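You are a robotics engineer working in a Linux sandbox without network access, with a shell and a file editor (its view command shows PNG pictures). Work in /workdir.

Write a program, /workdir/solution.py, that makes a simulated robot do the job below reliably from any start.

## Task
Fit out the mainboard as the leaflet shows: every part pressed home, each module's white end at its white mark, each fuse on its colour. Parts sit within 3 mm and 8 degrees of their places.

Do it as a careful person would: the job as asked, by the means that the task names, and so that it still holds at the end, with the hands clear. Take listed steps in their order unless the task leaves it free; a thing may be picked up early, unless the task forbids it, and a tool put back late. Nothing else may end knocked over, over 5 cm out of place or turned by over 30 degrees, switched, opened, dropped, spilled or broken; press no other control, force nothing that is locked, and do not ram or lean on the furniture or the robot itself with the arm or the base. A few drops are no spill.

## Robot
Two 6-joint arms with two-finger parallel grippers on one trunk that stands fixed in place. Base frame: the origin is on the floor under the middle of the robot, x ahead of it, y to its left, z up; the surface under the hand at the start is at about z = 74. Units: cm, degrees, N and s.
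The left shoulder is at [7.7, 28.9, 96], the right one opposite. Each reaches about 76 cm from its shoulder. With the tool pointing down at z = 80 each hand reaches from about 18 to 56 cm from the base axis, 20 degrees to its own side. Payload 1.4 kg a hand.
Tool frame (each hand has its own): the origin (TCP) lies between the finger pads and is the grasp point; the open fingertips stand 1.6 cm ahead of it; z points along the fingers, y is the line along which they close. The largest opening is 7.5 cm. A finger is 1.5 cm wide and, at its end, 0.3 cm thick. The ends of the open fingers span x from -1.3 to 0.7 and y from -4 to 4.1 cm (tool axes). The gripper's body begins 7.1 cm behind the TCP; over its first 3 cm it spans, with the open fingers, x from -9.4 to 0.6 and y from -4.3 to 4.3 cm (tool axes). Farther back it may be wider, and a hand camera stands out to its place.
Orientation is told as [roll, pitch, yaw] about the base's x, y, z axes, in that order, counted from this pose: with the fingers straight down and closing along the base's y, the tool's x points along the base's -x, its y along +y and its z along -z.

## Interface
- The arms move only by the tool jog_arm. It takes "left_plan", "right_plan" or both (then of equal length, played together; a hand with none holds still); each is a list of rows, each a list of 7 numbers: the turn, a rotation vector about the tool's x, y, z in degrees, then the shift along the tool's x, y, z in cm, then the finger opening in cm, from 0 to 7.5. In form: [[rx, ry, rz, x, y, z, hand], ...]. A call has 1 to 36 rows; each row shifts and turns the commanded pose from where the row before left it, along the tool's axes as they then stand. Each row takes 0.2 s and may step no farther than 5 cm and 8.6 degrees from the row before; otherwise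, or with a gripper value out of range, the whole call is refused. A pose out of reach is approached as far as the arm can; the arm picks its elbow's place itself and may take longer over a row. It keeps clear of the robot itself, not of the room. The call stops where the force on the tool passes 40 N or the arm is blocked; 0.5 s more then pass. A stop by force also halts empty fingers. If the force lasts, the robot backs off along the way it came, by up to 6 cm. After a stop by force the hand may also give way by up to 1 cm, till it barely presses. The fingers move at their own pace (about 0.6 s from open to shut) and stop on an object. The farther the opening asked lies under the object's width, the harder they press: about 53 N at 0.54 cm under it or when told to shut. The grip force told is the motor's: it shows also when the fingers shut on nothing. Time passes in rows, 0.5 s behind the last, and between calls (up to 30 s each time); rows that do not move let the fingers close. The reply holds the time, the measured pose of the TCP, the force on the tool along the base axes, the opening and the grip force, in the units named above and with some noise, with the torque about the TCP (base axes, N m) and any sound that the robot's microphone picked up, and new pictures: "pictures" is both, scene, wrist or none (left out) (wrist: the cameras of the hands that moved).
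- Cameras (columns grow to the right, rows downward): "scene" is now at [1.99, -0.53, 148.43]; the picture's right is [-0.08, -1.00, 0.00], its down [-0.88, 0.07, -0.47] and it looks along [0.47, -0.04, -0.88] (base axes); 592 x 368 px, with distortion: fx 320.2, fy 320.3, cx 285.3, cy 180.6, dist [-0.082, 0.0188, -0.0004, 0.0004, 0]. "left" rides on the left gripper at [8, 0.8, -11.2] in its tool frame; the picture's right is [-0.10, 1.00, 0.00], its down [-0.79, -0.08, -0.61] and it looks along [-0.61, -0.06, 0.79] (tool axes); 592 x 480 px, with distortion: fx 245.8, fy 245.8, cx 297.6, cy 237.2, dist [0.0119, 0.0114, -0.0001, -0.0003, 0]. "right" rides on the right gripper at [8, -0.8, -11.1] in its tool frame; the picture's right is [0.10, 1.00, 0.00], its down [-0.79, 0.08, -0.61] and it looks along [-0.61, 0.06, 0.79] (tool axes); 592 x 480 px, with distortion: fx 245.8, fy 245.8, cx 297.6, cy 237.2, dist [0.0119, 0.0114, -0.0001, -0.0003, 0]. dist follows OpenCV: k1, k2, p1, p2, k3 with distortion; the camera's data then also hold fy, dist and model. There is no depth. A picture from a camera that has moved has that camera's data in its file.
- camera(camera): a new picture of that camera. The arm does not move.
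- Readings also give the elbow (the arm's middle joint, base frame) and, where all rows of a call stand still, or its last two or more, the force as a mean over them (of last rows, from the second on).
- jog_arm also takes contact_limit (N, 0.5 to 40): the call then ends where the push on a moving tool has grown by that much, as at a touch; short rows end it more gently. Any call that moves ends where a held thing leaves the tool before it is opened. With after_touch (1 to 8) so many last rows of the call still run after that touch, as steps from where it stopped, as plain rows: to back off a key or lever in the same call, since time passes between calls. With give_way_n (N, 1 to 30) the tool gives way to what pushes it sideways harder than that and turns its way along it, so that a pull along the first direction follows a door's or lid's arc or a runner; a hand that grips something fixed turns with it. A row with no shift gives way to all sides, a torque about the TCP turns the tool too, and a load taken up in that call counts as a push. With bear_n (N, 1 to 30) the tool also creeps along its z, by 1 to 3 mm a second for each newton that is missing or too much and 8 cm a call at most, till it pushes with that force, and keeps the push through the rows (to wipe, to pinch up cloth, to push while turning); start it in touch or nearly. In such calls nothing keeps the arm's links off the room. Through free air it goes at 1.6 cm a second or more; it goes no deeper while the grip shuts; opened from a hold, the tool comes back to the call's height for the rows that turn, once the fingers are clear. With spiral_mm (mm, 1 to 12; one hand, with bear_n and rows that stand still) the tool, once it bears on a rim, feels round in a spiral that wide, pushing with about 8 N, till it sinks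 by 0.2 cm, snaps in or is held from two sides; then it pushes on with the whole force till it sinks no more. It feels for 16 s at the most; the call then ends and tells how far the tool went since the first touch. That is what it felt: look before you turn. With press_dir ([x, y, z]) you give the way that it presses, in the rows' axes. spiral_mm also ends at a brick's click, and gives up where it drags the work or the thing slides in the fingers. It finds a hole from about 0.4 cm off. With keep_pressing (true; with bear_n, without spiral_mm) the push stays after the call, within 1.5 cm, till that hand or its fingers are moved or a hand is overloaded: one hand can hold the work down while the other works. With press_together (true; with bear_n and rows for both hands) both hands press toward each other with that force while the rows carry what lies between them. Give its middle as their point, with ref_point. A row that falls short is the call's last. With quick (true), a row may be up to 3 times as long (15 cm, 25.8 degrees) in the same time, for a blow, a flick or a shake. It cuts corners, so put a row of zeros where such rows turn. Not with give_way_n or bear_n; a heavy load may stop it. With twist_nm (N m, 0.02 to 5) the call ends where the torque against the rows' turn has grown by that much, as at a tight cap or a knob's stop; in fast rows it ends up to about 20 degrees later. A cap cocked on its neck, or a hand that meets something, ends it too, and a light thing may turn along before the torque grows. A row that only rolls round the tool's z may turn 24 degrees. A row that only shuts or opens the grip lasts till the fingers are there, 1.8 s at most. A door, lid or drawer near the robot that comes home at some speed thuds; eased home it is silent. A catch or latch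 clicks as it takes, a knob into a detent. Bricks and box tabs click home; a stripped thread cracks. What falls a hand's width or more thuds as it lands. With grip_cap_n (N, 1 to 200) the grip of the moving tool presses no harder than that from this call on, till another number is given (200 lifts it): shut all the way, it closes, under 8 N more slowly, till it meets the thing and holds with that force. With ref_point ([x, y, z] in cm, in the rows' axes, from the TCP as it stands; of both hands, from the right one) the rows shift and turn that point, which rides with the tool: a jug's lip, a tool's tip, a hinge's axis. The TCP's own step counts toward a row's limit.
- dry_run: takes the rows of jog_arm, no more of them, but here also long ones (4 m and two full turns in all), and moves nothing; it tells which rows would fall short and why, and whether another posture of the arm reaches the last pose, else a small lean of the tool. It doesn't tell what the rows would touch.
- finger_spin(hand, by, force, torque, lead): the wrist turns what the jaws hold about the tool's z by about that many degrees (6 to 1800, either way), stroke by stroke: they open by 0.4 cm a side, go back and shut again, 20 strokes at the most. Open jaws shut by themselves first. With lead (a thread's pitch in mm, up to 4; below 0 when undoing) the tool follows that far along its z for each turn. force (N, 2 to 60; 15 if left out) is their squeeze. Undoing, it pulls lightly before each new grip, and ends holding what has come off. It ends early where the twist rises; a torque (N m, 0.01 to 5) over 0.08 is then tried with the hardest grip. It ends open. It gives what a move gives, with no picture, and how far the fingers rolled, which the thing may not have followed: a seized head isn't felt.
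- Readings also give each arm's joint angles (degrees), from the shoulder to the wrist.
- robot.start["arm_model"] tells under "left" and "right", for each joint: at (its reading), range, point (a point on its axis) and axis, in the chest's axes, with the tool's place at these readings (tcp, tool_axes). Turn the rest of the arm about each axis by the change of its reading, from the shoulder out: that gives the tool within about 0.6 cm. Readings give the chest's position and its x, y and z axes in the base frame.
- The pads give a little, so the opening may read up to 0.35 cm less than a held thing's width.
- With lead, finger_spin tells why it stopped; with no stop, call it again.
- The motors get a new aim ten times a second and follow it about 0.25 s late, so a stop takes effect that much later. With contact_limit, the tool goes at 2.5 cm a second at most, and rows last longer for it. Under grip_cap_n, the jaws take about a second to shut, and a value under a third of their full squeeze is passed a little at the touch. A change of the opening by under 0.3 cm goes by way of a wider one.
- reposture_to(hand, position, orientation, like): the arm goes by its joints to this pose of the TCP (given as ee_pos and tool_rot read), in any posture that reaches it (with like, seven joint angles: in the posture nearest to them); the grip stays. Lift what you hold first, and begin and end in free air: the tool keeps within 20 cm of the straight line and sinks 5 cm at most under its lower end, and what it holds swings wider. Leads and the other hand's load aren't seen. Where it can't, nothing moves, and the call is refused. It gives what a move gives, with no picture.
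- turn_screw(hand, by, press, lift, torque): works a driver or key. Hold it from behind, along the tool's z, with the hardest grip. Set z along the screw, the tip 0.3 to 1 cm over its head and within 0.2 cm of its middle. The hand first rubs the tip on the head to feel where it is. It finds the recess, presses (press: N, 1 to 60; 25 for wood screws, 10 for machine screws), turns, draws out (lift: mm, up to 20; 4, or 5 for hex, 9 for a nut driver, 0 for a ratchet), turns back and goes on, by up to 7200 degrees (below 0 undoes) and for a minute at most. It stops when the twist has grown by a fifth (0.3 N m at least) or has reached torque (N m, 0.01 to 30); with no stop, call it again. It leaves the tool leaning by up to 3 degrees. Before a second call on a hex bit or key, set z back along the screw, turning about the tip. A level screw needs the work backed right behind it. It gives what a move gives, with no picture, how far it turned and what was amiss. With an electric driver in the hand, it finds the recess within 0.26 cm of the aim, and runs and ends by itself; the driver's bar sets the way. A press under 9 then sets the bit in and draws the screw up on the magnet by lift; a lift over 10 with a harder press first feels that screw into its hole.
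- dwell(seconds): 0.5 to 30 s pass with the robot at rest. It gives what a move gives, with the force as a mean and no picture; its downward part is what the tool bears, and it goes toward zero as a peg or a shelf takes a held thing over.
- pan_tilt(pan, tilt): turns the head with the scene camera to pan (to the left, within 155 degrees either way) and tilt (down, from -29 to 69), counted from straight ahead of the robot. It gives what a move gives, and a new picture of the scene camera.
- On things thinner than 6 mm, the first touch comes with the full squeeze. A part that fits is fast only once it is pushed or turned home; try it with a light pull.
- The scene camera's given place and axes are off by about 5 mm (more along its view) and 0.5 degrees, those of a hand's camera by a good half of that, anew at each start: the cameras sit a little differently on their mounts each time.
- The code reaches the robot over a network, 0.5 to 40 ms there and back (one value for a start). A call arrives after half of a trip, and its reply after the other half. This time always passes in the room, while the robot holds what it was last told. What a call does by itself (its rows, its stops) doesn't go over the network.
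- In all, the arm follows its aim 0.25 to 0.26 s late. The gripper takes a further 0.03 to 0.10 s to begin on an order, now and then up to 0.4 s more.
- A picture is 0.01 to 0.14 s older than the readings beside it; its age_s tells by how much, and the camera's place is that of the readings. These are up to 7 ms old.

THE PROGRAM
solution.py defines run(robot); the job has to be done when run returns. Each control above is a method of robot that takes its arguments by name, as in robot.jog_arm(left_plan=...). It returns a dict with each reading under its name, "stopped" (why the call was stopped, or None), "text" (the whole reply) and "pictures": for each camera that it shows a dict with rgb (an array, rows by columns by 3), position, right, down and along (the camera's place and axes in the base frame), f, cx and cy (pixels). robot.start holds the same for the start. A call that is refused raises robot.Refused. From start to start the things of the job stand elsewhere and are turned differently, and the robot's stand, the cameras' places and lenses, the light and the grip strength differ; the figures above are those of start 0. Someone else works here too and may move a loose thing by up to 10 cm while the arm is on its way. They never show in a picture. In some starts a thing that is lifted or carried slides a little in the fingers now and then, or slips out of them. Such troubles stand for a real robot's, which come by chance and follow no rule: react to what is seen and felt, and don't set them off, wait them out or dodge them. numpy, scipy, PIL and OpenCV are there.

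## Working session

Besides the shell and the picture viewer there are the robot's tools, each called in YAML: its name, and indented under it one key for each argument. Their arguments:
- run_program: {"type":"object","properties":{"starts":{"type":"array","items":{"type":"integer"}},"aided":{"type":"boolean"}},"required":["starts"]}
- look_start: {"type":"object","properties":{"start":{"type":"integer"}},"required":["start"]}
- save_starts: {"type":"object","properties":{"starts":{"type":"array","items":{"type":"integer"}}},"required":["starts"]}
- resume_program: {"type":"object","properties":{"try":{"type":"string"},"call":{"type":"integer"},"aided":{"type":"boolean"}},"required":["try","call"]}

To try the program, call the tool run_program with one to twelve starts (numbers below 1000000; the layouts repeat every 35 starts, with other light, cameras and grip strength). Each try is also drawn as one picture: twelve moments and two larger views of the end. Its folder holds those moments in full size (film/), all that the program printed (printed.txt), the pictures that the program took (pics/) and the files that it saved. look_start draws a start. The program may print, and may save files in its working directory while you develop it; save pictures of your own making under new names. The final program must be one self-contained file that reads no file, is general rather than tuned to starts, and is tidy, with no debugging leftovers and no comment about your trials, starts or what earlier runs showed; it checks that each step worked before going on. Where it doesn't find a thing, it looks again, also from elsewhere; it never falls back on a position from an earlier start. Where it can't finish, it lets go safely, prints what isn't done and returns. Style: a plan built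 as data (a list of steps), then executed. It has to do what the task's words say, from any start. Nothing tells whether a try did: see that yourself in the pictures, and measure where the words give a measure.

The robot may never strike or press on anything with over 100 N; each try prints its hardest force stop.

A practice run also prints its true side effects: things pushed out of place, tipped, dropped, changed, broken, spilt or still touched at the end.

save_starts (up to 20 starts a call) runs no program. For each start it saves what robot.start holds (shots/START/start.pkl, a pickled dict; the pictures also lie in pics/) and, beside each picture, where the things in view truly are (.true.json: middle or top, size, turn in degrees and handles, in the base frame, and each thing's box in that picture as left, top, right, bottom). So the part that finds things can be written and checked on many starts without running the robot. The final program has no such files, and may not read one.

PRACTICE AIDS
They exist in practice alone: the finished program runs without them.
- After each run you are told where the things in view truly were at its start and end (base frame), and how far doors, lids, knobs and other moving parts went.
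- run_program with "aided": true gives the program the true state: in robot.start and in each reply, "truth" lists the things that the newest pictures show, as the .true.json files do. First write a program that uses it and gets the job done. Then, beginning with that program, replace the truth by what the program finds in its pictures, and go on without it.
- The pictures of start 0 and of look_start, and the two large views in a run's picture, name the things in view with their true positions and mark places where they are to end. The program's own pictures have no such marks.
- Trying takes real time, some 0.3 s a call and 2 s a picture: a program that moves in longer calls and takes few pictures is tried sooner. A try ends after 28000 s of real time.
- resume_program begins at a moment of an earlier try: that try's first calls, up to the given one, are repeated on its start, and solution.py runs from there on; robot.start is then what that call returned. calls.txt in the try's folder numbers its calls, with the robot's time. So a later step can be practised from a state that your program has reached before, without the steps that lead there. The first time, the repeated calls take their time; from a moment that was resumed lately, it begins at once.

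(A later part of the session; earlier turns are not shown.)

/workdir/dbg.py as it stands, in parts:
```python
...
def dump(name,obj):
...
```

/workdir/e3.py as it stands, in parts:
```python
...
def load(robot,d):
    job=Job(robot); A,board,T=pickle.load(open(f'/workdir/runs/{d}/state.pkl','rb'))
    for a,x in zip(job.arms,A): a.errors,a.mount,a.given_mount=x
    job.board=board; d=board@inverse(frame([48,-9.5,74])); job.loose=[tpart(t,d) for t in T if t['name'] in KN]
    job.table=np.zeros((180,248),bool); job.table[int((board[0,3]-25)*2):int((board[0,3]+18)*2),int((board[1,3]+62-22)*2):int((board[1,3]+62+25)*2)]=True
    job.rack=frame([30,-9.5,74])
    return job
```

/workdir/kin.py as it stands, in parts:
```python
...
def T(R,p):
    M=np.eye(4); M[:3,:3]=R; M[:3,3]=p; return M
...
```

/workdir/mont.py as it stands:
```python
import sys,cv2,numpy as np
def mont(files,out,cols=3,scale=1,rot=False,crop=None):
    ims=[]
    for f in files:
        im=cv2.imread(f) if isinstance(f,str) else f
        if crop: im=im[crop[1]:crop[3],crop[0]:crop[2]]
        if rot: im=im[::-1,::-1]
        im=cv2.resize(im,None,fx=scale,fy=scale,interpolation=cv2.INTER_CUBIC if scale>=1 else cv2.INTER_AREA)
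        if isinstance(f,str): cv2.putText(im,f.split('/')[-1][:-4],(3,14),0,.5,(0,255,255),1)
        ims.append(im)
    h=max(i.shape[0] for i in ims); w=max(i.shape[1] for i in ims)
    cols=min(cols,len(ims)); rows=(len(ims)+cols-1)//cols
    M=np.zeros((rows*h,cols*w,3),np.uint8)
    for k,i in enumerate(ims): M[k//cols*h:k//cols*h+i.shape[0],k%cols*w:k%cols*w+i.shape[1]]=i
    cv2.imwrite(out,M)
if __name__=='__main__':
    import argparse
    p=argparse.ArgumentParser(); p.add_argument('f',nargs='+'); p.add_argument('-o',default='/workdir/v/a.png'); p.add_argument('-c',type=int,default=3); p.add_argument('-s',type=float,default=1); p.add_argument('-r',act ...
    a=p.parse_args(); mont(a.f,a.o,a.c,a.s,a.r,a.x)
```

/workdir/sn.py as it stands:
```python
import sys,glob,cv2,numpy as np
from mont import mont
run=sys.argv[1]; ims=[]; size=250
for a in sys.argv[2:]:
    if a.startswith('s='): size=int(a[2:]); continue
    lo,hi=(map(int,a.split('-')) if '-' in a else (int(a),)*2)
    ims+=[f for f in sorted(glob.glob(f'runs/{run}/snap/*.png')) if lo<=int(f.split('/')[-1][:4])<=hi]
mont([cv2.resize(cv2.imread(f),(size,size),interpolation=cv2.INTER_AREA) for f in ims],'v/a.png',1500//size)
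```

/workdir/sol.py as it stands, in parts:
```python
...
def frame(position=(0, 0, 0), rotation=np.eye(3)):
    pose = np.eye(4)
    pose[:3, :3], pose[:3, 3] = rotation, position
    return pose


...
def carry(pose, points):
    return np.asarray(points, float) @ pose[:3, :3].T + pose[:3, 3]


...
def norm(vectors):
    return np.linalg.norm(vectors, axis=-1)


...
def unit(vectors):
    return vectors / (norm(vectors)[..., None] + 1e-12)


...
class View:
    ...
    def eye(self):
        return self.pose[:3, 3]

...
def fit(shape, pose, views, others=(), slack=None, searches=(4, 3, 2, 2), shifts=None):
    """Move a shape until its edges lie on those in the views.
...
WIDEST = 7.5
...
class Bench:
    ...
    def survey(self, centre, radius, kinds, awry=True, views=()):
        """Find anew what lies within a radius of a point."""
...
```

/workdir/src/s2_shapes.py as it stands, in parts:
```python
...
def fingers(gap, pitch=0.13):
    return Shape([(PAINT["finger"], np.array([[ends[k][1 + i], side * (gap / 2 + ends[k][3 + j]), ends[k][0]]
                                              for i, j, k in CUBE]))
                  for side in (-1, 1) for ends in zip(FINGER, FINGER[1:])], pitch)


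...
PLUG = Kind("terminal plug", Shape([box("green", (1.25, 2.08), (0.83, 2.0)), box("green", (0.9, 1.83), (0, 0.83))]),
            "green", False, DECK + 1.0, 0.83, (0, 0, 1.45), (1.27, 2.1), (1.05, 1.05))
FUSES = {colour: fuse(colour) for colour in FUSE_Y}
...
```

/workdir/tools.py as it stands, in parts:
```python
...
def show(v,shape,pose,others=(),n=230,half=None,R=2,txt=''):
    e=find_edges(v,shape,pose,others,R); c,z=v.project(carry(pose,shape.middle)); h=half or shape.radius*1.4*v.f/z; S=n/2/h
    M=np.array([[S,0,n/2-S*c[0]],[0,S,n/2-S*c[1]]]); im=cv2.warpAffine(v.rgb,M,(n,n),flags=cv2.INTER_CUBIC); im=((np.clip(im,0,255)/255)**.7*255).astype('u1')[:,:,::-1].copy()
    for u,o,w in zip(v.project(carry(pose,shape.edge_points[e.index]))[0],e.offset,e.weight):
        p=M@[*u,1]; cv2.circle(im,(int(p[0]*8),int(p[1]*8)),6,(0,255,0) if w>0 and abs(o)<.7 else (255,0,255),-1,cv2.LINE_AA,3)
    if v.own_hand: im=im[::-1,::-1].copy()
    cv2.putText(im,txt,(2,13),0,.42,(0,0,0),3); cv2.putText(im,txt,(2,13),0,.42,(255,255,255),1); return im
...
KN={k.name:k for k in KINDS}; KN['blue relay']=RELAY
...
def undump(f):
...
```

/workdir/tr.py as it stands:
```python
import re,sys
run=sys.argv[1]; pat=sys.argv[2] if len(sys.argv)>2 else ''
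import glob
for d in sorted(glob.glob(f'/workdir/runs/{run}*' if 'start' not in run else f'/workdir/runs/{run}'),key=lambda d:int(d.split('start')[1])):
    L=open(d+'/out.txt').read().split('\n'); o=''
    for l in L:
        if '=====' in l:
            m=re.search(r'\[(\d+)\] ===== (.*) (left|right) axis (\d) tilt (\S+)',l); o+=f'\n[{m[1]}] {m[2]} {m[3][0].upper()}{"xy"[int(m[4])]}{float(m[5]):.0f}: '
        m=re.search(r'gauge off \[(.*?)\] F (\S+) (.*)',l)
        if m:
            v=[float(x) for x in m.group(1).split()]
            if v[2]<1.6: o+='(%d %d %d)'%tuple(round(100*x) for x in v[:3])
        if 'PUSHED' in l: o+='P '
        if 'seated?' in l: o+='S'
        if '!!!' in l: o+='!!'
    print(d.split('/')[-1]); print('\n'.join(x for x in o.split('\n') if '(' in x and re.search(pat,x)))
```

View /workdir/v/a.png

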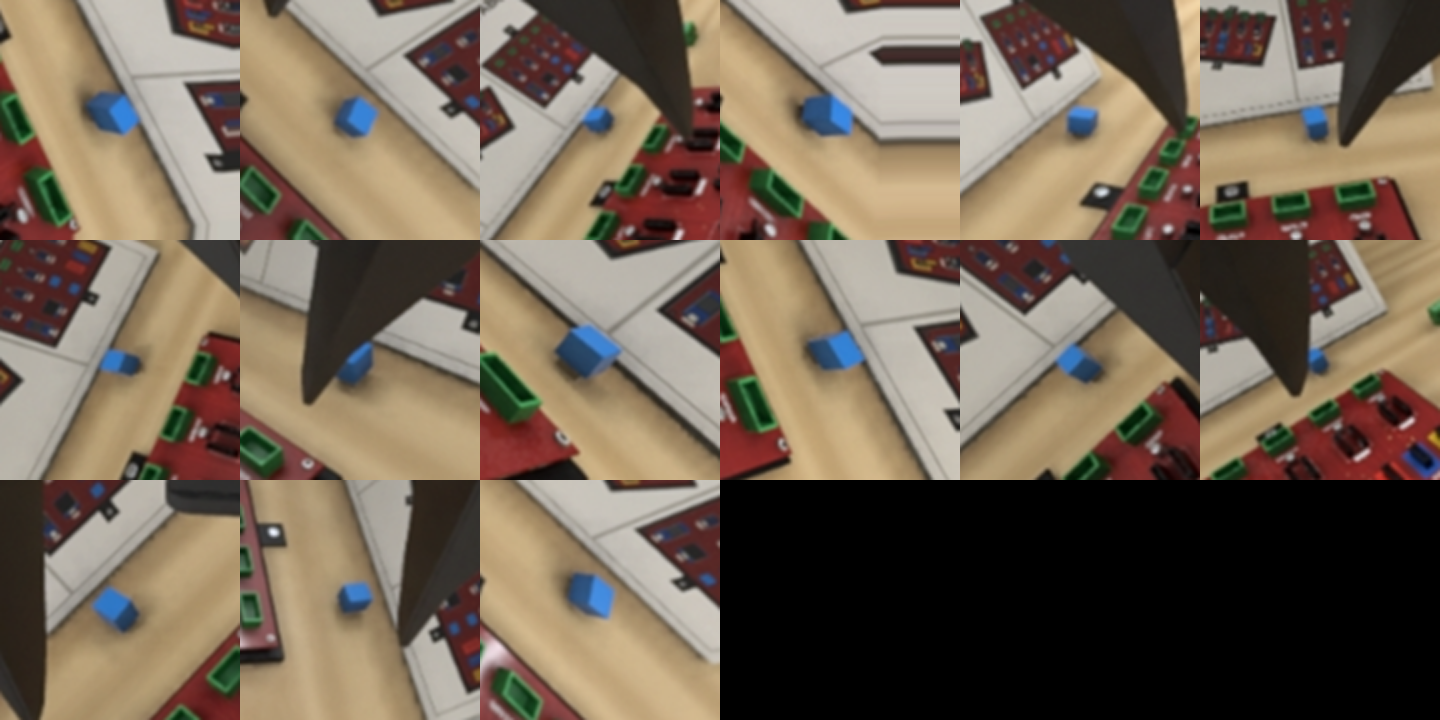

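View /workdir/v/b.png

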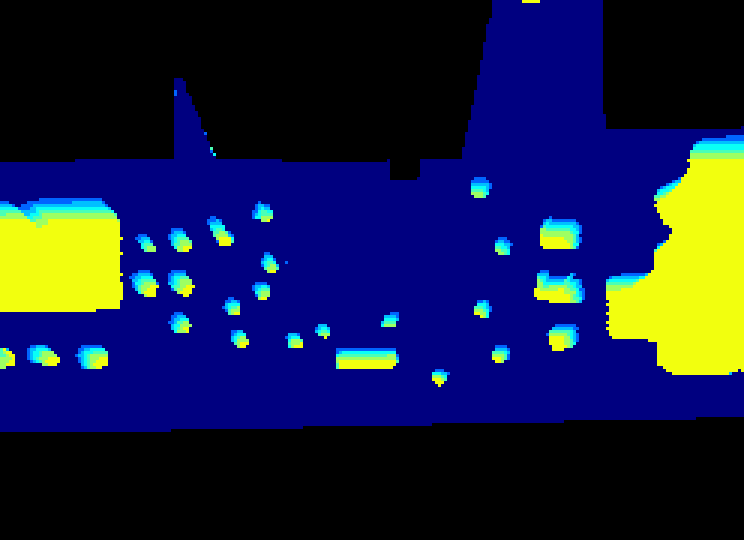

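```bash
cd /workdir && python3 tr.py 031 'screen|processor|driver|plug' | awk '{n=gsub(/\(/,"("); if (n>4 || $0 ~ /start|SS/) print}' | cut -c1-420
```

```text
031_start0
[49] screen module Rx-36: (-58 27 11)(-42 27 12)(29 -10 70)(18 -26 70)(15 -28 67)P (4 -30 71)(3 -31 67)P (-43 -81 -9)(25 -9 70)(6 -5 56)(3 -4 3)P S
[91] processor module Ly-16: (28 -20 76)(-18 1 61)(-18 2 36)P SS
[126] driver module 1 Ly-23: (31 5 76)(-35 56 -6)(18 18 76)(-3 12 74)(-15 -1 10)P S
[242] driver module 4 Ry-6: (12 -4 79)(9 1 78)(8 0 75)P (-15 0 58)(-14 -1 13)P S
[796] terminal plug 3 Ry-13: (-32 -1 72)(-36 -2 68)P (6 23 72)(5 2 53)(3 0 -2)P S
[846] terminal plug 5 Rx-24: (-4 4 64)(-4 11 40)P (-4 19 55)(-5 15 40)P (-4 14 52)(-4 12 40)P (-4 5 63)(-4 11 40)P SS
031_start2
[88] processor module Ly5: (5 4 69)(3 3 53)P (10 -20 88)(11 5 72)(5 5 58)P (-19 2 68)(-17 3 42)P SS
[158] driver module 2 Ly-5: (10 -2 76)(11 -3 73)P (8 -10 76)(8 -9 73)P (-9 0 52)(-11 1 11)P S
031_start3
[88] processor module Ly-16: (3 -20 73)(-10 1 64)(-14 1 24)P SS
[553] terminal plug 1 Ly-31: (29 -36 64)(25 1 42)(25 1 4)P SS
[588] terminal plug 2 Ly-36: (16 3 48)(16 3 10)P SS
031_start11
[49] screen module Lx-11: (14 -13 41)(8 -12 37)P (17 -37 52)(1 -15 40)(-8 -15 -13)P S
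[78] processor module Lx-10: (-15 -31 6)(-15 -30 3)P (14 -17 66)(11 5 62)(-2 4 2)P S
[106] driver module 1 Ry-16: (31 6 73)(-3 -23 74)(-5 -1 65)(-13 0 8)P SS
[243] driver module 4 Ry-6: (8 4 80)(10 5 77)P (7 1 80)(8 1 77)P (-31 -8 81)(-31 -8 77)P (-30 -9 80)(-31 -8 77)P (-33 -5 79)(-33 -5 75)P (-35 -7 78)(-36 -6 75)P (-31 -8 77)(-31 -7 74)P (-27 -2 76)(-28 -2 74)P (-32 -4 76)(-31 -4 72)P (-36 -2 75)(-36 -2 72)P (-34 -1 75)(-34 -1 72)P (-35 1 75)(-35 0 72)P !!
031_start17
[184] driver module 3 Ly-18: (14 -20 77)(-13 -1 52)(-14 -1 8)P SS
031_start22
[119] driver module 2 Ly1: (8 -5 81)(10 -6 77)P (3 -9 81)(5 -8 78)P (-10 1 58)(-12 1 14)P S
[174] driver module 4 Ry-42: (-19 -42 -14)(57 20 69)(-56 -41 -13)(31 26 68)(-62 -39 -13)(24 23 68)(-44 -32 -14)(36 33 67)(-49 -25 -14)(35 29 67)(-44 -22 -15)(38 35 67)!!
[229] driver module 4 Ry-6: (-6 -8 17)(-11 -17 -10)P (-9 26 59)(-10 26 55)(-18 5 76)(-19 4 73)P (-30 -51 -8)(-13 -38 -7)(36 11 75)(-24 -36 -8)(18 17 75)(2 11 76)(-9 25 9)P (-11 13 55)(6 15 70)(4 13 67)P !!
```

```bash
cd /workdir && awk -F'[][]' '$2>=174 && $2<=200' runs/031_start22/out.txt | grep -v '  board\|  held' | cut -c1-200; sed -n '184,200p' runs/031_start22/log.txt | cut -c1-230
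```

```text
[174] seated? driver module [0.61 0.61 0.61] [-0.01  0.    0.02  1.44 -0.23  0.08] ('driver module', [39.2, 5.5, 76.7], -90.0, 0)
[174] ===== driver module 4 right axis 1 tilt -41.65 [23.87 28.13 75.13] 0.82 (0.8, 0) cost 2.78 stop None
[177] hover 0.84 [ 0.18 -0.54  0.16  0.66  0.4   0.02] [(0.84, [0.0, -1.0, 112.0]), (0.68, [0.0, -0.0, -68.0])]
[179] look [0.8 0.8] [ 0.08 -0.11 -0.1   0.68  0.41  0.07] tips over foot 2.96 F 1.20 off [ 0.06  0.19  1.59 -0.49 -0.57  0.22]
[181]   still moving [ 0.05 -0.12 -0.09 -0.03 -0.06  0.02]
[182] look [0.7 0.7] [ 0.   -0.01 -0.    0.42  0.28 -0.11] tips over foot 1.29 F 0.80 off [-0.05 -0.06 -0.09 -0.58 -0.52  0.38]
[185]   still moving [ 0.07 -0.12 -0.07 -0.04 -0.09  0.03]
[187]   missed [-0.08 -0.56 -1.21 -0.8   0.36 -0.34]
[189] gauge off [ 0.17  0.1   2.62  0.53 -0.19  0.29] F 1.00 ('driver module', [39.6, 1.3, 79.3], -90.0, 1)
[191] gauge off [-0.19 -0.42 -0.14 -0.79  0.52 -0.26] F 5.30 ('driver module', [39.2, 0.8, 76.6], -90.0, 1)
[193] gauge off [ 0.57  0.2   0.69  0.57 -1.13 -0.35] F 6.70 ('driver module', [39.9, 1.4, 77.4], -90.0, 1)
[195] gauge off [-0.56 -0.41 -0.13 -0.64  0.84 -0.18] F 3.90 ('driver module', [38.8, 0.8, 76.6], -90.0, 1)
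[197] gauge off [ 0.31  0.26  0.68  0.52 -1.08  0.04] F 5.80 ('driver module', [39.7, 1.5, 77.4], -90.0, 1)
[199] gauge off [-0.62 -0.39 -0.13 -0.52  0.97  0.09] F 4.40 ('driver module', [38.8, 0.8, 76.6], -90.0, 1)
184 r 5 [ 0.01  0.06 -0.02 -1.69 -1.16 -2.39] g0.00 {} -> [24.79, 28.09, 80.3] [-7.2, -43.4, 120.9] F [0.0, -0.2, -0.8] g 1.17 58.9 None t 385.4 2.6s []
185 camera {'camera': 'right'} t None 1.0s
186 camera {'camera': 'right'} t None 0.8s
187 r 31 [ 64.25   4.94  93.62  11.3  -22.21  -9.87] g0.00 {} -> [38.14, 2.92, 83.39] [-0.6, -44.1, 3.5] F [1.1, 2.1, 0.9] g 1.17 58.7 None t 393.5 14.8s []
188 r 4 [ 0.81  0.39 -0.31  0.91 -0.53  0.82] g0.00 {} -> [38.06, 2.34, 82.08] [-1.6, -43.5, 3.8] F [0.0, 0.5, 1.0] g 1.17 59.2 None t 394.9 3.3s []
189 camera {'camera': 'right'} t None 0.9s
190 r 18 [ 2.06  4.05 -2.63  4.16 -1.02  2.02] g0.00 {} -> [37.61, 1.97, 79.22] [-3.3, -42.6, 4.5] F [-3.2, -3.4, 5.3] g 1.17 58.7 None t 400.3 11.3s []
191 camera {'camera': 'right'} t None 0.9s
192 r 20 [-0.32 -0.24  0.14 -0.12  0.06  0.03] g0.00 {} -> [38.24, 2.52, 80.0] [-1.5, -44.3, 3.2] F [0.2, 1.7, 6.7] g 1.17 59.5 None t 405.9 9.3s []
193 camera {'camera': 'right'} t None 1.0s
194 r 20 [ 0.03  0.51 -0.26  0.36 -0.15 -0.49] g0.00 {} -> [37.2, 2.02, 79.24] [-3.0, -42.3, 4.5] F [0.6, -0.2, 3.9] g 1.17 59.5 None t 411.6 10.8s []
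195 camera {'camera': 'right'} t None 1.0s
196 r 20 [-0.24 -0.39  0.1  -0.17  0.03  0.09] g0.00 {} -> [37.96, 2.6, 80.0] [-1.5, -44.2, 3.6] F [-0.2, -0.4, 5.8] g 1.17 59.2 None t 417.3 11.3s []
197 camera {'camera': 'right'} t None 1.4s
198 r 20 [ 0.16  0.5  -0.12  0.14 -0.16 -0.27] g0.00 {} -> [37.19, 2.02, 79.22] [-2.9, -42.2, 4.7] F [-1.3, -1.4, 4.4] g 1.17 58.9 None t 423.0 10.4s []
199 camera {'camera': 'right'} t None 1.0s
200 r 20 [-0.11 -0.45  0.16 -0.18  0.02  0.09] g0.00 {} -> [37.9, 2.6, 80.0] [-1.3, -44.0, 3.4] F [0.4, -0.4, 6.0] g 1.17 59.0 None t 428.9 11.1s []
```

```bash
cd /workdir && cat > a2.py <<'E'
# collect peck sequences with truth -> PK.pkl
from tools import *
import glob,re,sys
EP=[]
for d in sorted(glob.glob('runs/031_start*')):
    L=open(d+'/out.txt').read().split('\n'); ep=None; final={}
    for l in L:
        if '=====' in l:
            m=re.search(r'\[(\d+)\] ===== (.*) (left|right) axis (\d) tilt (\S+)',l); ep=dict(run=d[5:],call=int(m[1]),step=m[2],tag=f'{m[3][0].upper()}{"xy"[int(m[4])]}{float(m[5]):.0f}',obs=[]); EP.append(ep)
        m=re.search(r'\[(\d+)\] gauge off \[(.*?)\] F (\S+) (\(.*\))',l)
        if m:
            name,v,tool,gap,pose,others,seat=undump(f'{d}/snap/{int(m[1]):04d}_gauge.pkl'); B=others[0][1]; k=KN[name]
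            ep['kind']=name; ep['obs'].append(dict(call=int(m[1]),off=np.array(m[2].split(),float),F=float(m[3]),true=eval(m[4]),ray=unit(carry(pose,k.shape.middle)-v.eye)@B[:3,:3],closing=tool[:3,1]@B[:3,:3],pushed=False))
        if 'PUSHED' in l: ep['obs'][-1]['pushed']=True
        m=re.search(r'seated\? .* (\(.*\))$',l)
        if m and ep: 
            t=eval(m[1]); final[ep['step']]=t
    for e in EP:
        if e['run']==d[5:]: e['final']=final.get(e['step'])
EP=[e for e in EP if e['obs']]
pickle.dump(EP,open('PK.pkl','wb')); print(len(EP))
E
time python3 a2.py; python3 - <<'E'
import pickle,numpy as np,collections
EP=pickle.load(open('/workdir/PK.pkl','rb'))
# true offsets of the middle at light pecks / pushes
for grp in ['driver','relay','processor|screen','plug','fuse']:
    import re
    H=collections.Counter()
    for e in EP:
        if not re.search(grp,e['kind']) or not e['final'] or not re.search(grp.replace('|','|'),e['final'][0]): continue
        for o in e['obs'][1:]:
            if not re.search(grp,o['true'][0]): continue
            t=np.round(np.array(o['true'][1])-e['final'][1],1)
            H[(o['pushed'],round(t[2],1),round(abs(t[0]),1),round(abs(t[1]),1))]+=1
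    print(grp)
    for p in (False,True):
        for z in sorted({k[1] for k in H if k[0]==p}):
            print('  ','push' if p else 'peck','z',z,' '.join(f'{int(k[2]*10)},{int(k[3]*10)}:{n}' for k,n in sorted(H.items()) if k[0]==p and k[1]==z))
E
```

```text
91
driver
   peck z -0.2 0,6:1 1,6:1 2,5:1 2,8:1 3,5:1
   peck z -0.1 0,7:1 2,6:2 4,7:2
   peck z 0.1 0,3:1 1,3:1
   peck z 0.3 0,0:1
   peck z 0.4 0,0:7 1,0:1
   peck z 0.5 0,0:13 1,0:1
   peck z 0.6 0,0:1 1,0:4 3,0:1 3,1:1 4,0:1 4,1:1
   peck z 0.7 1,0:4 1,1:2 1,2:3 2,0:9 2,1:8 3,0:3 3,1:3 3,2:2 4,0:1 4,1:4 4,2:1 5,0:3 5,1:2 6,1:1 7,1:1
   push z -0.2 0,4:1
   push z -0.1 0,0:4
   push z 0.0 0,0:27
   push z 0.6 1,0:1 2,0:8 2,1:7 3,0:1
   push z 0.7 1,2:1 2,1:1
relay
   peck z 0.1 0,0:1 1,4:4 1,5:2 2,4:1 3,4:1
   peck z 0.2 0,0:2 5,4:1
   peck z 0.3 1,0:1
   peck z 0.4 0,0:4 1,0:1 4,4:1
   peck z 0.5 0,0:3 0,1:1 1,0:1 2,0:1
   peck z 0.6 0,2:4 1,0:2 1,1:3 1,2:7 1,3:1 2,0:8 2,1:6 2,2:6 3,0:6 3,1:7 3,2:2 4,0:1 4,1:3 5,0:2 5,1:1 6,0:2 6,1:2 6,2:1 37,0:5 37,1:5 38,1:2
   push z -0.1 0,0:1
   push z 0.0 0,0:9 1,0:1 1,5:1
   push z 0.1 1,0:1
   push z 0.4 2,0:1
   push z 0.6 0,2:3 1,0:2 1,2:7 2,0:5 2,1:2 2,2:4 3,0:8 3,1:5 3,2:2 4,0:1 4,1:2 5,0:2 5,1:2 6,0:2 6,1:2 37,0:3 37,1:7 38,1:2
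processor|screen
   peck z -0.1 4,7:1
   peck z 0.1 2,3:1 4,3:1 6,3:1
   peck z 0.4 0,0:2
   peck z 0.5 0,0:4 1,0:4 2,0:1
   peck z 0.6 1,0:3 1,2:1 2,0:1 2,2:1 4,2:1
   peck z 0.7 0,2:1 1,2:2 2,0:1 2,2:1 3,0:1 3,2:1 4,2:1
   push z 0.0 0,0:9 2,3:1
   push z 0.1 1,0:1
   push z 0.3 1,0:2
   push z 0.4 1,0:2
   push z 0.5 1,0:1
   push z 0.6 0,3:1 1,2:1
plug
   peck z 0.5 0,0:2
   peck z 0.6 0,0:7
   peck z 0.7 0,1:2
   peck z 0.8 1,2:1 2,3:1 3,0:1
   push z 0.0 0,0:6
   push z 0.2 0,0:1
   push z 0.5 0,0:3 0,1:1
   push z 0.7 4,0:1
fuse
   peck z -0.3 1,5:1 2,6:1 2,7:1 3,7:1 4,8:1
   peck z -0.2 2,7:1 3,6:1 3,7:2 3,8:1 4,6:2 4,7:2
   peck z -0.1 1,4:1 2,3:1 2,6:1 3,7:1 3,8:1 4,7:1 5,7:2
   peck z 0.0 0,4:2 1,3:3 1,4:1 1,23:1 2,3:2 2,4:3 3,4:1
   peck z 0.1 1,4:1
   peck z 0.3 0,0:2
   peck z 0.4 0,0:6 0,1:3 1,0:1
   peck z 0.5 0,0:2 0,1:4 1,0:1 1,1:3 2,1:1 3,0:2 3,1:1 4,1:3
   peck z 0.6 0,0:3 0,1:3 0,2:1 0,3:1 1,0:1 1,1:1 2,0:2 2,1:2 2,2:1 3,0:1 3,1:1 4,0:1 4,1:2
   peck z 0.7 0,1:3 0,2:3 1,1:1 1,2:4 1,3:2 2,1:1 2,2:5 3,1:3
   push z -0.4 0,5:3
   push z -0.3 0,7:1 3,5:1
   push z -0.2 1,8:1
   push z -0.1 0,0:5 1,0:2 1,3:2 1,7:1
   push z 0.0 0,1:1 1,0:4 1,1:1 1,23:1
   push z 0.1 0,0:2
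   push z 0.5 0,1:1
   push z 0.6 0,1:2 0,2:2 1,0:1 1,2:2 2,3:1
real	0m8.646s
user	0m8.223s
sys	0m0.276s
```

```bash
cd /workdir && cat > a3.py <<'E'
from tools import *
from scipy.special import expit
from scipy.ndimage import gaussian_filter
import re,sys
class Touch:
    STEPS = np.linspace(-0.72, 0.72, 49)

    def __init__(self, kind, ray, closing):
        self.kind, self.thin = kind, kind in FUSES.values()
        self.errors = self.STEPS[:, None, None] * ray + self.STEPS[:, None] * unit(np.cross(closing, Z))
        self.odds = np.outer(*[(1 + (self.STEPS / spread) ** 2 / 4) ** -2.5 for spread in (0.14, 0.08 if self.thin else 0.04)])
        self.astray = 0

    def weigh(self, off, pushed):
        x, y, z = np.moveaxis(off[:3] + self.errors, -1, 0)
        rim, ledge = self.kind.depth + 0.03 - 0.03 * pushed, 0.35 if self.thin else 2 if self.kind is PLUG else 0.25
        funnel = 0.06 + 0.1 * ((z - rim + 0.25) / 0.2).clip(0, 1)
        def inside(r): return expit((r - abs(x)) / 0.025) * expit((r - abs(y)) / 0.025)
        usual = 0 if pushed else rim - 0.2
        entered = inside(funnel) * (0.16 / funnel) * (4 * np.exp(-0.5 * ((z - usual) / 0.08) ** 2) + 0.7 * ((z > 0) & (z < rim - 0.05 - 0.1 * pushed)))
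        over = expit((ledge + 0.05 - abs(y)) / 0.03)
        resting = (1 - 0.9 * inside(0.12)) * over * 8 * np.exp(-0.5 * ((z - rim) / 0.05) ** 2)
        beside = expit((abs(y) - ledge) / 0.03) * (1.5 * np.exp(-0.5 * ((z + 0.05) / 0.15) ** 2) + 0.3 * (z < rim))
        odds = gaussian_filter(self.odds, (0.5, self.thin * (1 + 2.5 * pushed + 4 * self.astray) + 0.5))
        cases = odds * np.array([entered, resting, beside, np.full_like(z, 0.02)])
        cases /= cases.sum()
        self.odds = cases.sum(0)
        self.entered, _, self.astray, _ = cases.sum((1, 2))
        return cases.sum((1, 2)), self.errors[np.unravel_index(gaussian_filter(self.odds, 1.5).argmax(), self.odds.shape)]
if __name__=='__main__':
    EP=pickle.load(open('PK.pkl','rb')); bad=0; n=0; errs=[]
    for e in EP:
        k=KN[e['kind']]; T=Touch(k,e['obs'][1]['ray'],e['obs'][1]['closing']); out=''; flag=False
        if not e['final'] or e['final'][0].split()[-1]!=e['kind'].split()[-1] or 'fuse' in e['kind'] and e['final'][0]!=e['kind']: continue
        for o in e['obs'][1:]:
            p,err=T.weigh(o['off'],o['pushed']); t=np.array(o['true'][1])-e['final'][1]
            if norm(t)>2: continue
            isin=t[2]<k.depth-0.08 and abs(t[0])<.15 and abs(t[1])<.15
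            wrong=(p[0]>.7)!=isin if o['pushed'] else (isin and t[2]<k.depth-.15 and p[0]<.2)
            n+=1; bad+=wrong; flag|=wrong
            errs.append((e['kind'],*(o['off'][:3]+err-t),*(o['off'][:3]-t),p[1]))
            out+=' %s(%d %d %d|%d %d %d in%d)%s'%('P' if o['pushed'] else '',*np.round(100*o['off'][:3]),*np.round(10*t),round(100*p[0]),'!!' if wrong else '')
        if flag: print(e['run'],e['call'],e['kind'],e['tag'],out[:700])
    print(n,bad)
    for g in['driver','relay','proc|screen','plug','fuse']:
        a=np.array([x[1:] for x in errs if re.search(g,x[0]) and x[-1]>.5]); print(g,len(a),'rms after',np.sqrt((a[:,:3]**2).mean(0)),'raw',np.sqrt((a[:,3:6]**2).mean(0)))
E
python3 a3.py | cut -c1-760
```

```text
031_start0 371 red fuse Rx-43  (1 -23 79|0 -2 7 in11) P(-9 0 79|-1 -2 6 in0) (-46 -58 -4|-4 -7 -2 in0) (32 6 78|3 -1 6 in0) (14 4 77|2 -1 6 in3) P(3 2 70|1 -2 6 in0) (-7 14 77|0 0 6 in2) P(-9 17 11|-1 1 0 in42)!! (0 4 77|0 -1 7 in3) P(-10 6 70|-1 0 6 in0) (-26 -60 -6|-2 -6 -1 in0) (26 -1 75|3 -1 7 in0) (8 10 77|1 -2 7 in2) (-53 -66 -5|-5 -7 -1 in0) (27 -17 73|2 -2 7 in0) (4 5 61|0 0 6 in87)
031_start0 444 red fuse Rx-44  (11 -16 79|2 -2 7 in8) P(-13 14 16|-1 0 0 in36)!! (-20 -44 15|-2 -4 0 in0) (16 13 76|2 0 6 in4) (-37 -58 -8|-3 -6 -2 in0) (39 22 74|4 1 6 in0) (6 2 75|1 -1 7 in5) P(-11 11 13|-1 0 0 in55)!! (-2 10 67|0 0 6 in57) (-4 8 58|0 0 5 in96) (-14 -21 76|-1 -3 7 in0) P(-24 -21 72|-2 -3 6 in0) (-35 -64 -10|-3 -7 -2 in0) (-5 -36 11|0 -4 0 in4) (2 -37 11|0 -4 0 in2)
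031_start0 713 yellow fuse Rx-43  (-8 -8 54|0 0 3 in55) P(-15 -7 17|-1 0 -1 in40)!!
031_start11 49 screen module Lx-11  (14 -13 41|2 0 5 in29) P(8 -12 37|1 0 5 in4)!! (17 -37 52|2 -2 6 in0) (1 -15 40|1 0 5 in55) P(-8 -15 -13|0 0 0 in98)
031_start11 407 relay Ry7  (2 1 23|-1 0 6 in93) P(1 1 20|-1 0 6 in80)!! (-7 -4 22|-2 0 6 in35) P(-8 -4 20|-2 0 6 in10) (-10 -3 23|-3 0 6 in2) P(-11 -4 20|-3 0 6 in1) (-7 1 22|-2 0 6 in0) P(-9 0 21|-2 0 6 in0) (-9 2 23|-2 0 6 in0) P(-11 2 21|-3 0 6 in0) (-14 -2 23|-3 0 6 in0) P(-15 -3 20|-3 0 6 in0) (-17 -5 22|-3 -1 6 in0) P(-18 -5 20|-3 -1 6 in0) (-4 -5 22|-2 0 6 in1) P(-5 -5 20|-2 -1 6 in0) (-9 10 23|-2 1 6 in0) P(-10 9 21|-3 1 6 in0) (-10 -9 22|-3 -1 6 in0) P(-11 -9 20|-3 -1 6 in0) (-9 -8 22|-3 -1 6 in0) P(-11 -8 20|-3 -1 6 in0) (-9 3 22|-2 0 6 in0) P(-10 3 21|-3 0 6 in0)
031_start11 759 blue fuse Rx-43  (8 6 73|1 1 5 in21) P(-16 22 18|-1 0 0 in4)!! (-32 -66 -7|-2 -7 -3 in0) (12 -28 18|2 -4 0 in7) (17 -26 18|2 -3 0 in0) (25 23 70|3 1 5 in0) (-7 27 58|0 1 4 in86) (-25 -53 -9|-2 -6 -3 in0) (-1 -23 16|1 -3 0 in3) P(-6 -43 -18|0 -5 -4 in0) (10 -20 18|2 -3 0 in1) P(3 -20 5|1 -3 -1 in9) (1 -25 16|1 -4 0 in4) P(-3 -44 -18|0 -5 -4 in0) (3 -23 16|1 -3 0 in2) P(-1 -42 -18|0 -5 -4 in0) (8 -22 18|1 -3 0 in1) P(0 -21 5|1 -3 -1 in8)
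031_start11 832 blue fuse Rx-44  (21 -6 70|2 -1 5 in1) (-1 0 57|0 0 4 in86) P(-8 21 10|0 0 -1 in55)!! (-35 -71 -7|-3 -8 -2 in0) (3 -49 -14|1 -5 -3 in0) (20 -28 9|2 -3 -1 in0) (36 18 69|4 1 5 in0) (-1 21 54|0 1 4 in93) (-37 -61 -13|-3 -7 -3 in0) (4 -36 8|1 -4 -1 in0) (36 24 66|4 1 5 in0) (14 -4 69|2 -2 6 in1) (4 -2 69|1 -1 6 in2) P(-1 -61 -20|0 -7 -3 in0)
031_start11 892 blue fuse Rx-44  (2 -4 45|0 0 4 in84) P(-7 18 2|0 0 -1 in62)!! (-31 -62 -13|-3 -7 -2 in0) (-19 -62 -14|-2 -7 -2 in0) (40 8 63|4 0 6 in0) (26 15 64|3 0 6 in0) (-46 -71 -21|-4 -8 -3 in0) (35 0 62|4 -1 5 in0) (1 20 46|0 1 4 in94) (0 4 63|0 -1 6 in3) (-1 -5 64|0 -1 6 in1) P(-4 -1 60|0 -1 5 in0)!! (2 5 43|0 0 4 in96) P(-5 4 -2|0 0 -1 in96)
031_start2 88 processor module Ly5  (5 4 69|1 0 5 in21) P(3 3 53|1 0 4 in39)!! (10 -20 88|2 -2 7 in0) (11 5 72|2 0 6 in54) P(5 5 58|1 0 4 in87) (-19 2 68|-1 0 5 in39) P(-17 3 42|-1 0 3 in92)
031_start22 229 driver module Ry-6  (-6 -8 17|0 -3 1 in72) P(-11 -17 -10|0 -4 -2 in8) (-9 26 59|0 0 5 in0) (-10 26 55|0 0 5 in0) (-18 5 76|-1 -2 7 in0) P(-19 4 73|-1 -2 7 in0) (-30 -51 -8|-2 -8 -2 in0) (-13 -38 -7|0 -6 -2 in0) (36 11 75|4 -2 7 in0) (-24 -36 -8|-1 -6 -2 in0) (18 17 75|3 -1 7 in0) (2 11 76|1 -1 7 in2) P(-9 25 9|0 0 0 in0)!! (-11 13 55|0 0 5 in92) (6 15 70|1 0 7 in3) P(4 13 67|1 0 6 in0)
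031_start22 432 relay Ry-0  (15 13 43|1 -1 6 in43) P(10 28 -16|0 0 0 in0)!! (11 28 -9|0 0 1 in0)!! (11 29 4|0 0 2 in0)!! (11 29 3|0 0 2 in0)!! (-25 -14 -14|-3 -4 1 in0) (-9 -13 -13|-2 -4 1 in1) (10 10 44|0 -2 6 in77) P(11 10 41|0 -2 6 in14) (12 8 44|0 -2 6 in41) P(13 7 41|1 -2 6 in4) (15 6 44|1 -2 6 in9) P(16 6 41|1 -2 6 in0) (1 -11 -12|-1 -4 1 in52) (18 9 43|1 -2 6 in2) P(19 9 41|1 -2 6 in0) (15 4 44|1 -2 6 in1) P(17 4 41|1 -2 6 in0)
507 16
driver 77 rms after [0.07 0.12 0.07] raw [0.13 0.12 0.1 ]
relay 101 rms after [0.09 0.15 0.04] raw [0.26 0.16 0.36]
proc|screen 20 rms after [0.04 0.05 0.06] raw [0.07 0.07 0.1 ]
plug 4 rms after [0.11 0.02 0.06] raw [0.09 0.02 0.06]
fuse 58 rms after [0.05 0.14 0.08] raw [0.05 0.14 0.13]
```

```bash
cd /workdir && awk -F'[][]' '$2>=229 && $2<=250 || $2>=432 && $2<=450' runs/031_start22/out.txt | cut -c1-190 | grep -v PUSHED; grep calibrated runs/031_start22/out.txt | cut -c1-220; python3 sn.py 031_start22 229-246 432-448 s=250
```

```text
[229] racks [] []
[229]   board 0.93 483 [-0.07  0.12 -0.07 -0.03  0.74  0.17]
[229]   board 0.81 595 [-0.09 -0.03 -0.07 -0.21  0.56  0.03]
[229]   board 0.85 333 [-0.04  0.06 -0.01 -0.45 -0.21  0.31]
[229]   board 0.85 412 [ 0.   -0.25  0.02 -0.2   0.18 -0.09]
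[229]   board 0.83 640 [-0.22  0.08 -0.06  0.03  0.14  0.41]
[229] seed [ 25.84 -10.08] 276 3 ('blue fuse', array([ 26.18, -10.23,  74.02]), np.float64(0.98))
[229] seed [ 31.69 -15.35] 276 3 ('relay', array([ 31.81, -15.34,  74.81]), np.float64(1.0))
[229] seed [ 34.78 -10.86] 276 3 ('driver module', array([ 34.55, -10.89,  75.03]), np.float64(0.87))
[229] seed [ 25.41 -14.09] 72 3 ('terminal plug', array([ 25.31, -13.94,  74.86]), np.float64(0.89))
[229] seed [ 39.44 -12.82] 276 3 ('relay', array([ 39.45, -13.08,  74.85]), np.float64(0.98))
[229] seed [42.58 -4.22] 504 3 ('red fuse', array([41.3 , -3.62, 75.56]), np.float64(0.46))
[229] seed [42.53 -4.23] 504 3 ('red fuse', array([42.06, -4.56, 76.25]), np.float64(0.43))
[229] seed [38.85 -4.34] 504 3 ('red fuse', array([39.01, -4.43, 76.66]), np.float64(0.48))
[229] ===== driver module 4 right axis 1 tilt -5.50 [ 34.55 -10.89  75.03] 0.87 (0.8, 0) cost 0.41 stop None
[231] hover 0.90 [-0.07  0.13  0.08 -0.36  0.38 -0.89] [(0.9, [-1.0, 1.0, -39.0]), (0.69, [1.0, 1.0, 141.0])]
[233] look [0.85 0.85] [-0.05  0.06 -0.02  0.13 -0.28  0.1 ] tips over foot 3.26 F -0.40 off [ 0.26  0.09  1.89  0.59 -0.29  0.06]
[235] look [0.83 0.84] [-0.13  0.14  0.03 -0.4   0.05  0.28] tips over foot 1.38 F -1.10 off [-0.01 -0.14  0.01  0.49  0.24 -0.64]
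[238]   held [0.51 0.5 ] 0.51 0 [ 0.    0.    0.    0.05 -0.   -0.04] gap 1.16
[240]   board 0.83 702 [-0.16  0.12 -0.01  0.14  0.08  0.2 ]
[240]   held [0.5  0.43] 0.50 0 [-0.    0.   -0.    0.03 -0.   -0.02] gap 1.16
[240] gauge off [ 0.5  -0.1   3.28 -0.07 -0.78 -0.41] F 0.80 ('driver module', [39.8, 1.1, 79.9], -91.0, 1)
[242]   board 0.82 662 [-0.05 -0.02 -0.09 -0.07  0.1   0.01]
[242]   held [0.42 0.37] 0.42 0 [-0.    0.   -0.    0.    0.    0.01] gap 1.16
[242] gauge off [-0.06 -0.08  0.17 -0.39  0.23  0.06] F 5.90 ('driver module', [39.2, 1.2, 76.8], -90.0, 0)
[244]   board 0.80 586 [ 0.04  0.14  0.03  0.12  0.   -0.24]
[244]   held [0.41 0.35] 0.41 0 [-0.   -0.   -0.   -0.    0.01 -0.  ] gap 1.16
[244] gauge off [-0.11 -0.17 -0.1  -0.49  0.17  0.3 ] F 21.80 ('driver module', [39.2, 1.1, 76.5], -90.0, 0)
[246]   board 0.81 637 [-0.03 -0.08 -0.11 -0.08  0.1  -0.04]
[246]   held [0.41 0.36] 0.41 0 [-0.    0.   -0.   -0.    0.01  0.01] gap 1.16
[246] gauge off [-0.09  0.26  0.59  0.33 -0.1   0.33] F 5.90 ('driver module', [39.2, 1.5, 77.2], -90.0, 1)
[248]   board 0.81 623 [-0.   -0.12 -0.13 -0.2   0.09 -0.09]
[248]   held [0.41 0.39] 0.41 0 [-0.    0.   -0.   -0.    0.    0.01] gap 1.16
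[248] gauge off [-0.1   0.26  0.55  0.69  0.11  0.  ] F 6.20 ('driver module', [39.2, 1.5, 77.2], -90.0, 1)
[250]   board 0.79 654 [ 0.06 -0.13 -0.13 -0.14  0.05 -0.14]
[250]   held [0.43 0.37] 0.43 0 [-0. -0. -0. -0.  0.  0.] gap 1.16
[250] gauge off [-0.18  0.05  0.76  0.19  0.37  0.15] F 7.00 ('driver module', [39.1, 1.3, 77.4], -90.0, 1)
[432]   board 0.84 607 [-0.06 -0.02  0.17 -0.21  0.44 -0.04]
[432]   board 0.88 521 [-0.08 -0.    0.2  -0.04  0.17 -0.09]
[432] seated? relay [0.83 0.83 0.83] [ 0.02 -0.01 -0.01 -1.01  1.21 -0.19] ('blue relay', [35.7, 5.0, 76.7], 90.0, 1)
[432] ===== relay 2 right axis 1 tilt -0.46 [ 39.5  -12.99  74.64] 0.99 (0.8, 0) cost 0.53 stop None
[435] hover 1.00 [ 0.01  0.09  0.02  0.59 -0.11 -0.14] [(1.0, [1.0, -0.0, 85.0]), (0.99, [122.0, -132.0, -0.0]), (0.97, [-72.0, -67.0, -73.0]), (0.96, [66.0, -72.0, 66.0])]
[437] look [1. 1.] [-0.06 -0.09 -0.07  0.76 -0.44 -0.62] tips over foot 2.77 F 1.30 off [ 0.21  0.06  1.86 -0.84  0.02  1.1 ]
[440] look [0.96 0.96] [-0.01 -0.01  0.06  1.44 -0.05  0.26] tips over foot 0.68 F 1.00 off [-0.12  0.02 -0.23 -1.18  0.22 -0.05]
[443]   held [0.64 0.64] 0.64 0 [-0.    0.   -0.    0.01  0.01 -0.  ] gap 1.81
[445]   board 0.88 499 [-0.12  0.23  0.09  0.34  0.14  0.24]
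[445]   held [0.58 0.5 ] 0.58 0 [-0.  0. -0. -0. -0.  0.] gap 1.81
[445] gauge off [ 0.34 -0.04  3.14  0.28 -0.42 -0.3 ] F 0.30 ('blue relay', [32.7, 4.7, 80.0], 89.0, 3)
[447]   board 0.85 413 [-0.06 -0.03 -0.11 -0.2   0.23 -0.03]
[447]   held [0.64 0.56] 0.64 0 [-0.    0.   -0.    0.    0.01 -0.  ] gap 1.81
[447] gauge off [ 0.15  0.13  0.43 -0.27 -0.19 -0.24] F 5.30 ('blue relay', [32.5, 4.9, 77.3], 89.0, 3)
[449]   board 0.85 402 [ 0.07 -0.12  0.36 -0.33  0.04  0.01]
[449]   held [0.52 0.44] 0.52 0 [-0.  0. -0.  0.  0. -0.] gap 1.81
[449] gauge off [ 0.1   0.28 -0.16  0.04 -0.31 -0.25] F 20.70 ('blue relay', [32.4, 5.0, 76.7], 89.0, 3)
[32] calibrated [37.91  5.39 73.89] [ 0.    0.   -1.19] [ 1.53 -0.17  0.1  -1.29  2.32 -3.61  0.6 ] [-1.64  1.14 -0.07  1.67 -1.17  4.06  0.7 ]
```

View /workdir/v/a.png

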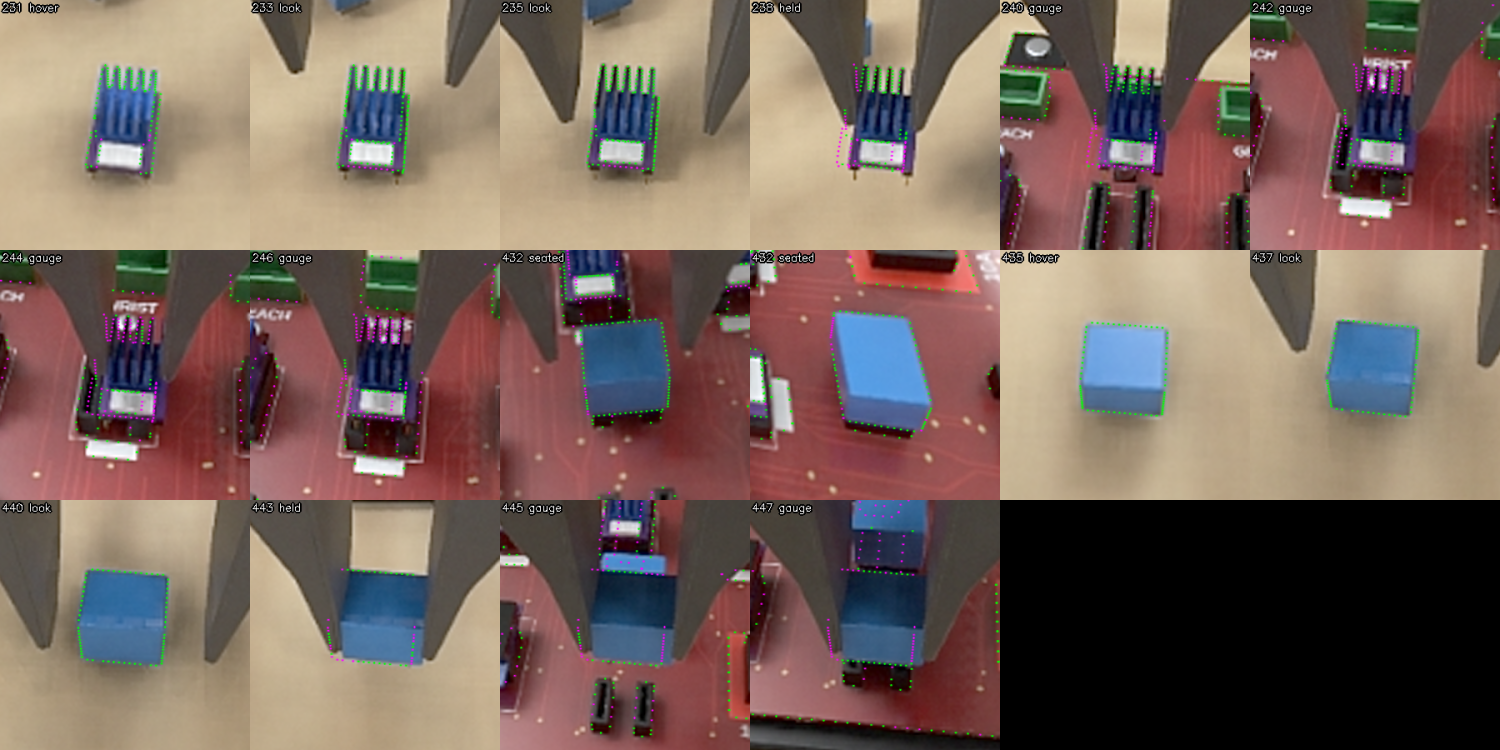

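```bash
cd /workdir && cat > a4.py <<'E'
from tools import *
import glob,copy
shape=fingers(WIDEST); near=shape.edge_points[:,2]>-4; shape.edge_points,shape.edge_ways=shape.edge_points[near],shape.edge_ways[near]
ims=[]
for d in sorted(glob.glob('runs/031_start*')+glob.glob('runs/024_start*')+glob.glob('runs/023_start*')):
    fs=sorted(glob.glob(d+'/snap/*survey.pkl'))
    if not fs: continue
    D=undump(fs[0]); views=D[0]; A=D[5]
    for i,(err,mount,given) in enumerate(A):
        vs=[]
        for v in views[7*i:7*i+7]:
            v=copy.copy(v); v.pose=mount; v.own_hand=[]; vs.append(v)
        o=''
        for y in (-0.3,0,0.3):
            f=fit(shape,frame((0,y,0)),vs,slack=[.3,.3,.3,.15,.15,.15],searches=(4,3,2,2)); o+=f' | {f.share:.2f} {f.pose[:3,3]}'
        print(d[5:],i,(mount-given)[:3,3],o)
        if '031_start22' in d: 
            ims+=[show(vs[k],shape,np.eye(4),n=500,half=130) for k in (0,3)]
mont(ims,'v/a.png',2)
E
python3 a4.py | cut -c1-200
```

```text
023_start12 0 [-0.01 -0.01 -0.06]  | 0.45 [-0.33 -0.2   0.54] | 0.77 [-0.  0.  0.] | 0.45 [ 0.33  0.2  -0.46]
023_start12 1 [-0.03 -0.14  0.19]  | 0.36 [ 0.01 -0.01  0.06] | 0.78 [0. 0. 0.] | 0.47 [-0.38  0.25  0.63]
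023_start25 0 [-0.09 -0.09  0.1 ]  | 0.42 [-0.28 -0.17  0.46] | 0.78 [0. 0. 0.] | 0.43 [ 0.44  0.26 -0.66]
023_start25 1 [-0.07  0.1   0.34]  | 0.22 [ 0.19 -0.25 -0.12] | 0.44 [-0.01  0.    0.02] | 0.43 [-0.38  0.23  0.59]
024_start11 0 [-0.22  0.14  0.11]  | 0.43 [-0.28 -0.17  0.45] | 0.79 [-0.  0.  0.] | 0.23 [ 0.29  0.29 -0.33]
024_start11 1 [-0.15 -0.18  0.18]  | 0.45 [ 0.3  -0.19 -0.41] | 0.80 [ 0.   -0.    0.01] | 0.46 [-0.32  0.21  0.54]
024_start13 0 [-0.14  0.22 -0.41]  | 0.77 [-0. -0. -0.] | 0.77 [-0. -0. -0.] | 0.45 [ 0.34  0.21 -0.52]
024_start13 1 [-0.17  0.07  0.06]  | 0.43 [ 0.3  -0.18 -0.45] | 0.76 [-0.  0. -0.] | 0.43 [-0.43  0.26  0.68]
024_start2 0 [0.06 0.19 0.14]  | 0.45 [-0.33 -0.2   0.51] | 0.76 [ 0.  0. -0.] | 0.44 [ 0.3   0.19 -0.44]
024_start2 1 [-0.08 -0.02 -0.29]  | 0.77 [ 0.  0. -0.] | 0.77 [ 0.  0. -0.] | 0.46 [-0.37  0.23  0.61]
024_start20 0 [ 0.46  0.23 -0.54]  | 0.46 [-0.39 -0.23  0.61] | 0.78 [-0.  0.  0.] | 0.44 [ 0.27  0.16 -0.37]
024_start20 1 [-0.    0.    0.12]  | 0.45 [ 0.33 -0.19 -0.42] | 0.78 [ 0. -0.  0.] | 0.47 [-0.35  0.21  0.53]
024_start22 0 [ 0.25 -0.08 -0.27]  | 0.44 [-0.28 -0.16  0.42] | 0.75 [-0.   -0.   -0.01] | 0.23 [ 0.24  0.26 -0.07]
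024_start22 1 [-0.7   0.18  0.67]  | 0.45 [ 0.23 -0.14 -0.34] | 0.79 [ 0.    0.   -0.01] | 0.46 [-0.24  0.16  0.39]
024_start4 0 [-0.32  0.13  0.27]  | 0.44 [-0.3  -0.2   0.49] | 0.76 [-0. -0. -0.] | 0.42 [ 0.29  0.19 -0.44]
024_start4 1 [ 0.02  0.08 -0.13]  | 0.46 [ 0.29 -0.17 -0.42] | 0.74 [-0.    0.   -0.01] | 0.45 [-0.3   0.18  0.48]
031_start0 0 [ 0.3   0.1  -0.01]  | 0.47 [-0.3  -0.18  0.47] | 0.87 [-0.  0.  0.] | 0.48 [ 0.27  0.16 -0.38]
031_start0 1 [-0.31  0.19  0.23]  | 0.26 [ 0.2  -0.2  -0.12] | 0.90 [ 0.  0. -0.] | 0.52 [-0.37  0.23  0.59]
031_start11 0 [-0.22  0.15  0.11]  | 0.48 [-0.32 -0.2   0.53] | 0.89 [-0.  0.  0.] | 0.21 [ 0.23  0.22 -0.23]
031_start11 1 [-0.15 -0.18  0.18]  | 0.50 [ 0.26 -0.16 -0.34] | 0.88 [-0. -0.  0.] | 0.50 [-0.33  0.21  0.56]
031_start17 0 [-0.17  0.    0.03]  | 0.89 [-0.  0.  0.] | 0.89 [-0.  0.  0.] | 0.49 [ 0.27  0.17 -0.41]
031_start17 1 [ 0.13 -0.25 -0.17]  | 0.50 [ 0.29 -0.18 -0.43] | 0.89 [-0. -0.  0.] | 0.50 [-0.32  0.2   0.49]
031_start2 0 [0.06 0.18 0.14]  | 0.49 [-0.28 -0.17  0.43] | 0.86 [-0.  0.  0.] | 0.47 [ 0.27  0.17 -0.4 ]
031_start2 1 [-0.08 -0.01 -0.29]  | 0.51 [ 0.25 -0.15 -0.38] | 0.88 [ 0.  0. -0.] | 0.53 [-0.27  0.16  0.44]
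031_start22 0 [ 0.25 -0.09 -0.26]  | 0.49 [-0.37 -0.21  0.55] | 0.87 [-0. -0. -0.] | 0.50 [ 0.25  0.14 -0.37]
031_start22 1 [-0.31 -0.04 -0.02]  | 0.91 [ 0.39 -0.25 -0.69] | 0.53 [-0.04  0.03  0.08] | 0.54 [-0.19  0.12  0.31]
031_start3 0 [-0.44  0.14  0.14]  | 0.88 [-0.  0.  0.] | 0.88 [-0.  0.  0.] | 0.23 [ 0.26  0.29 -0.18]
031_start3 1 [-0.37  0.22  0.09]  | 0.22 [ 0.31 -0.27 -0.33] | 0.86 [0. 0. 0.] | 0.86 [ 0. -0.  0.]
```

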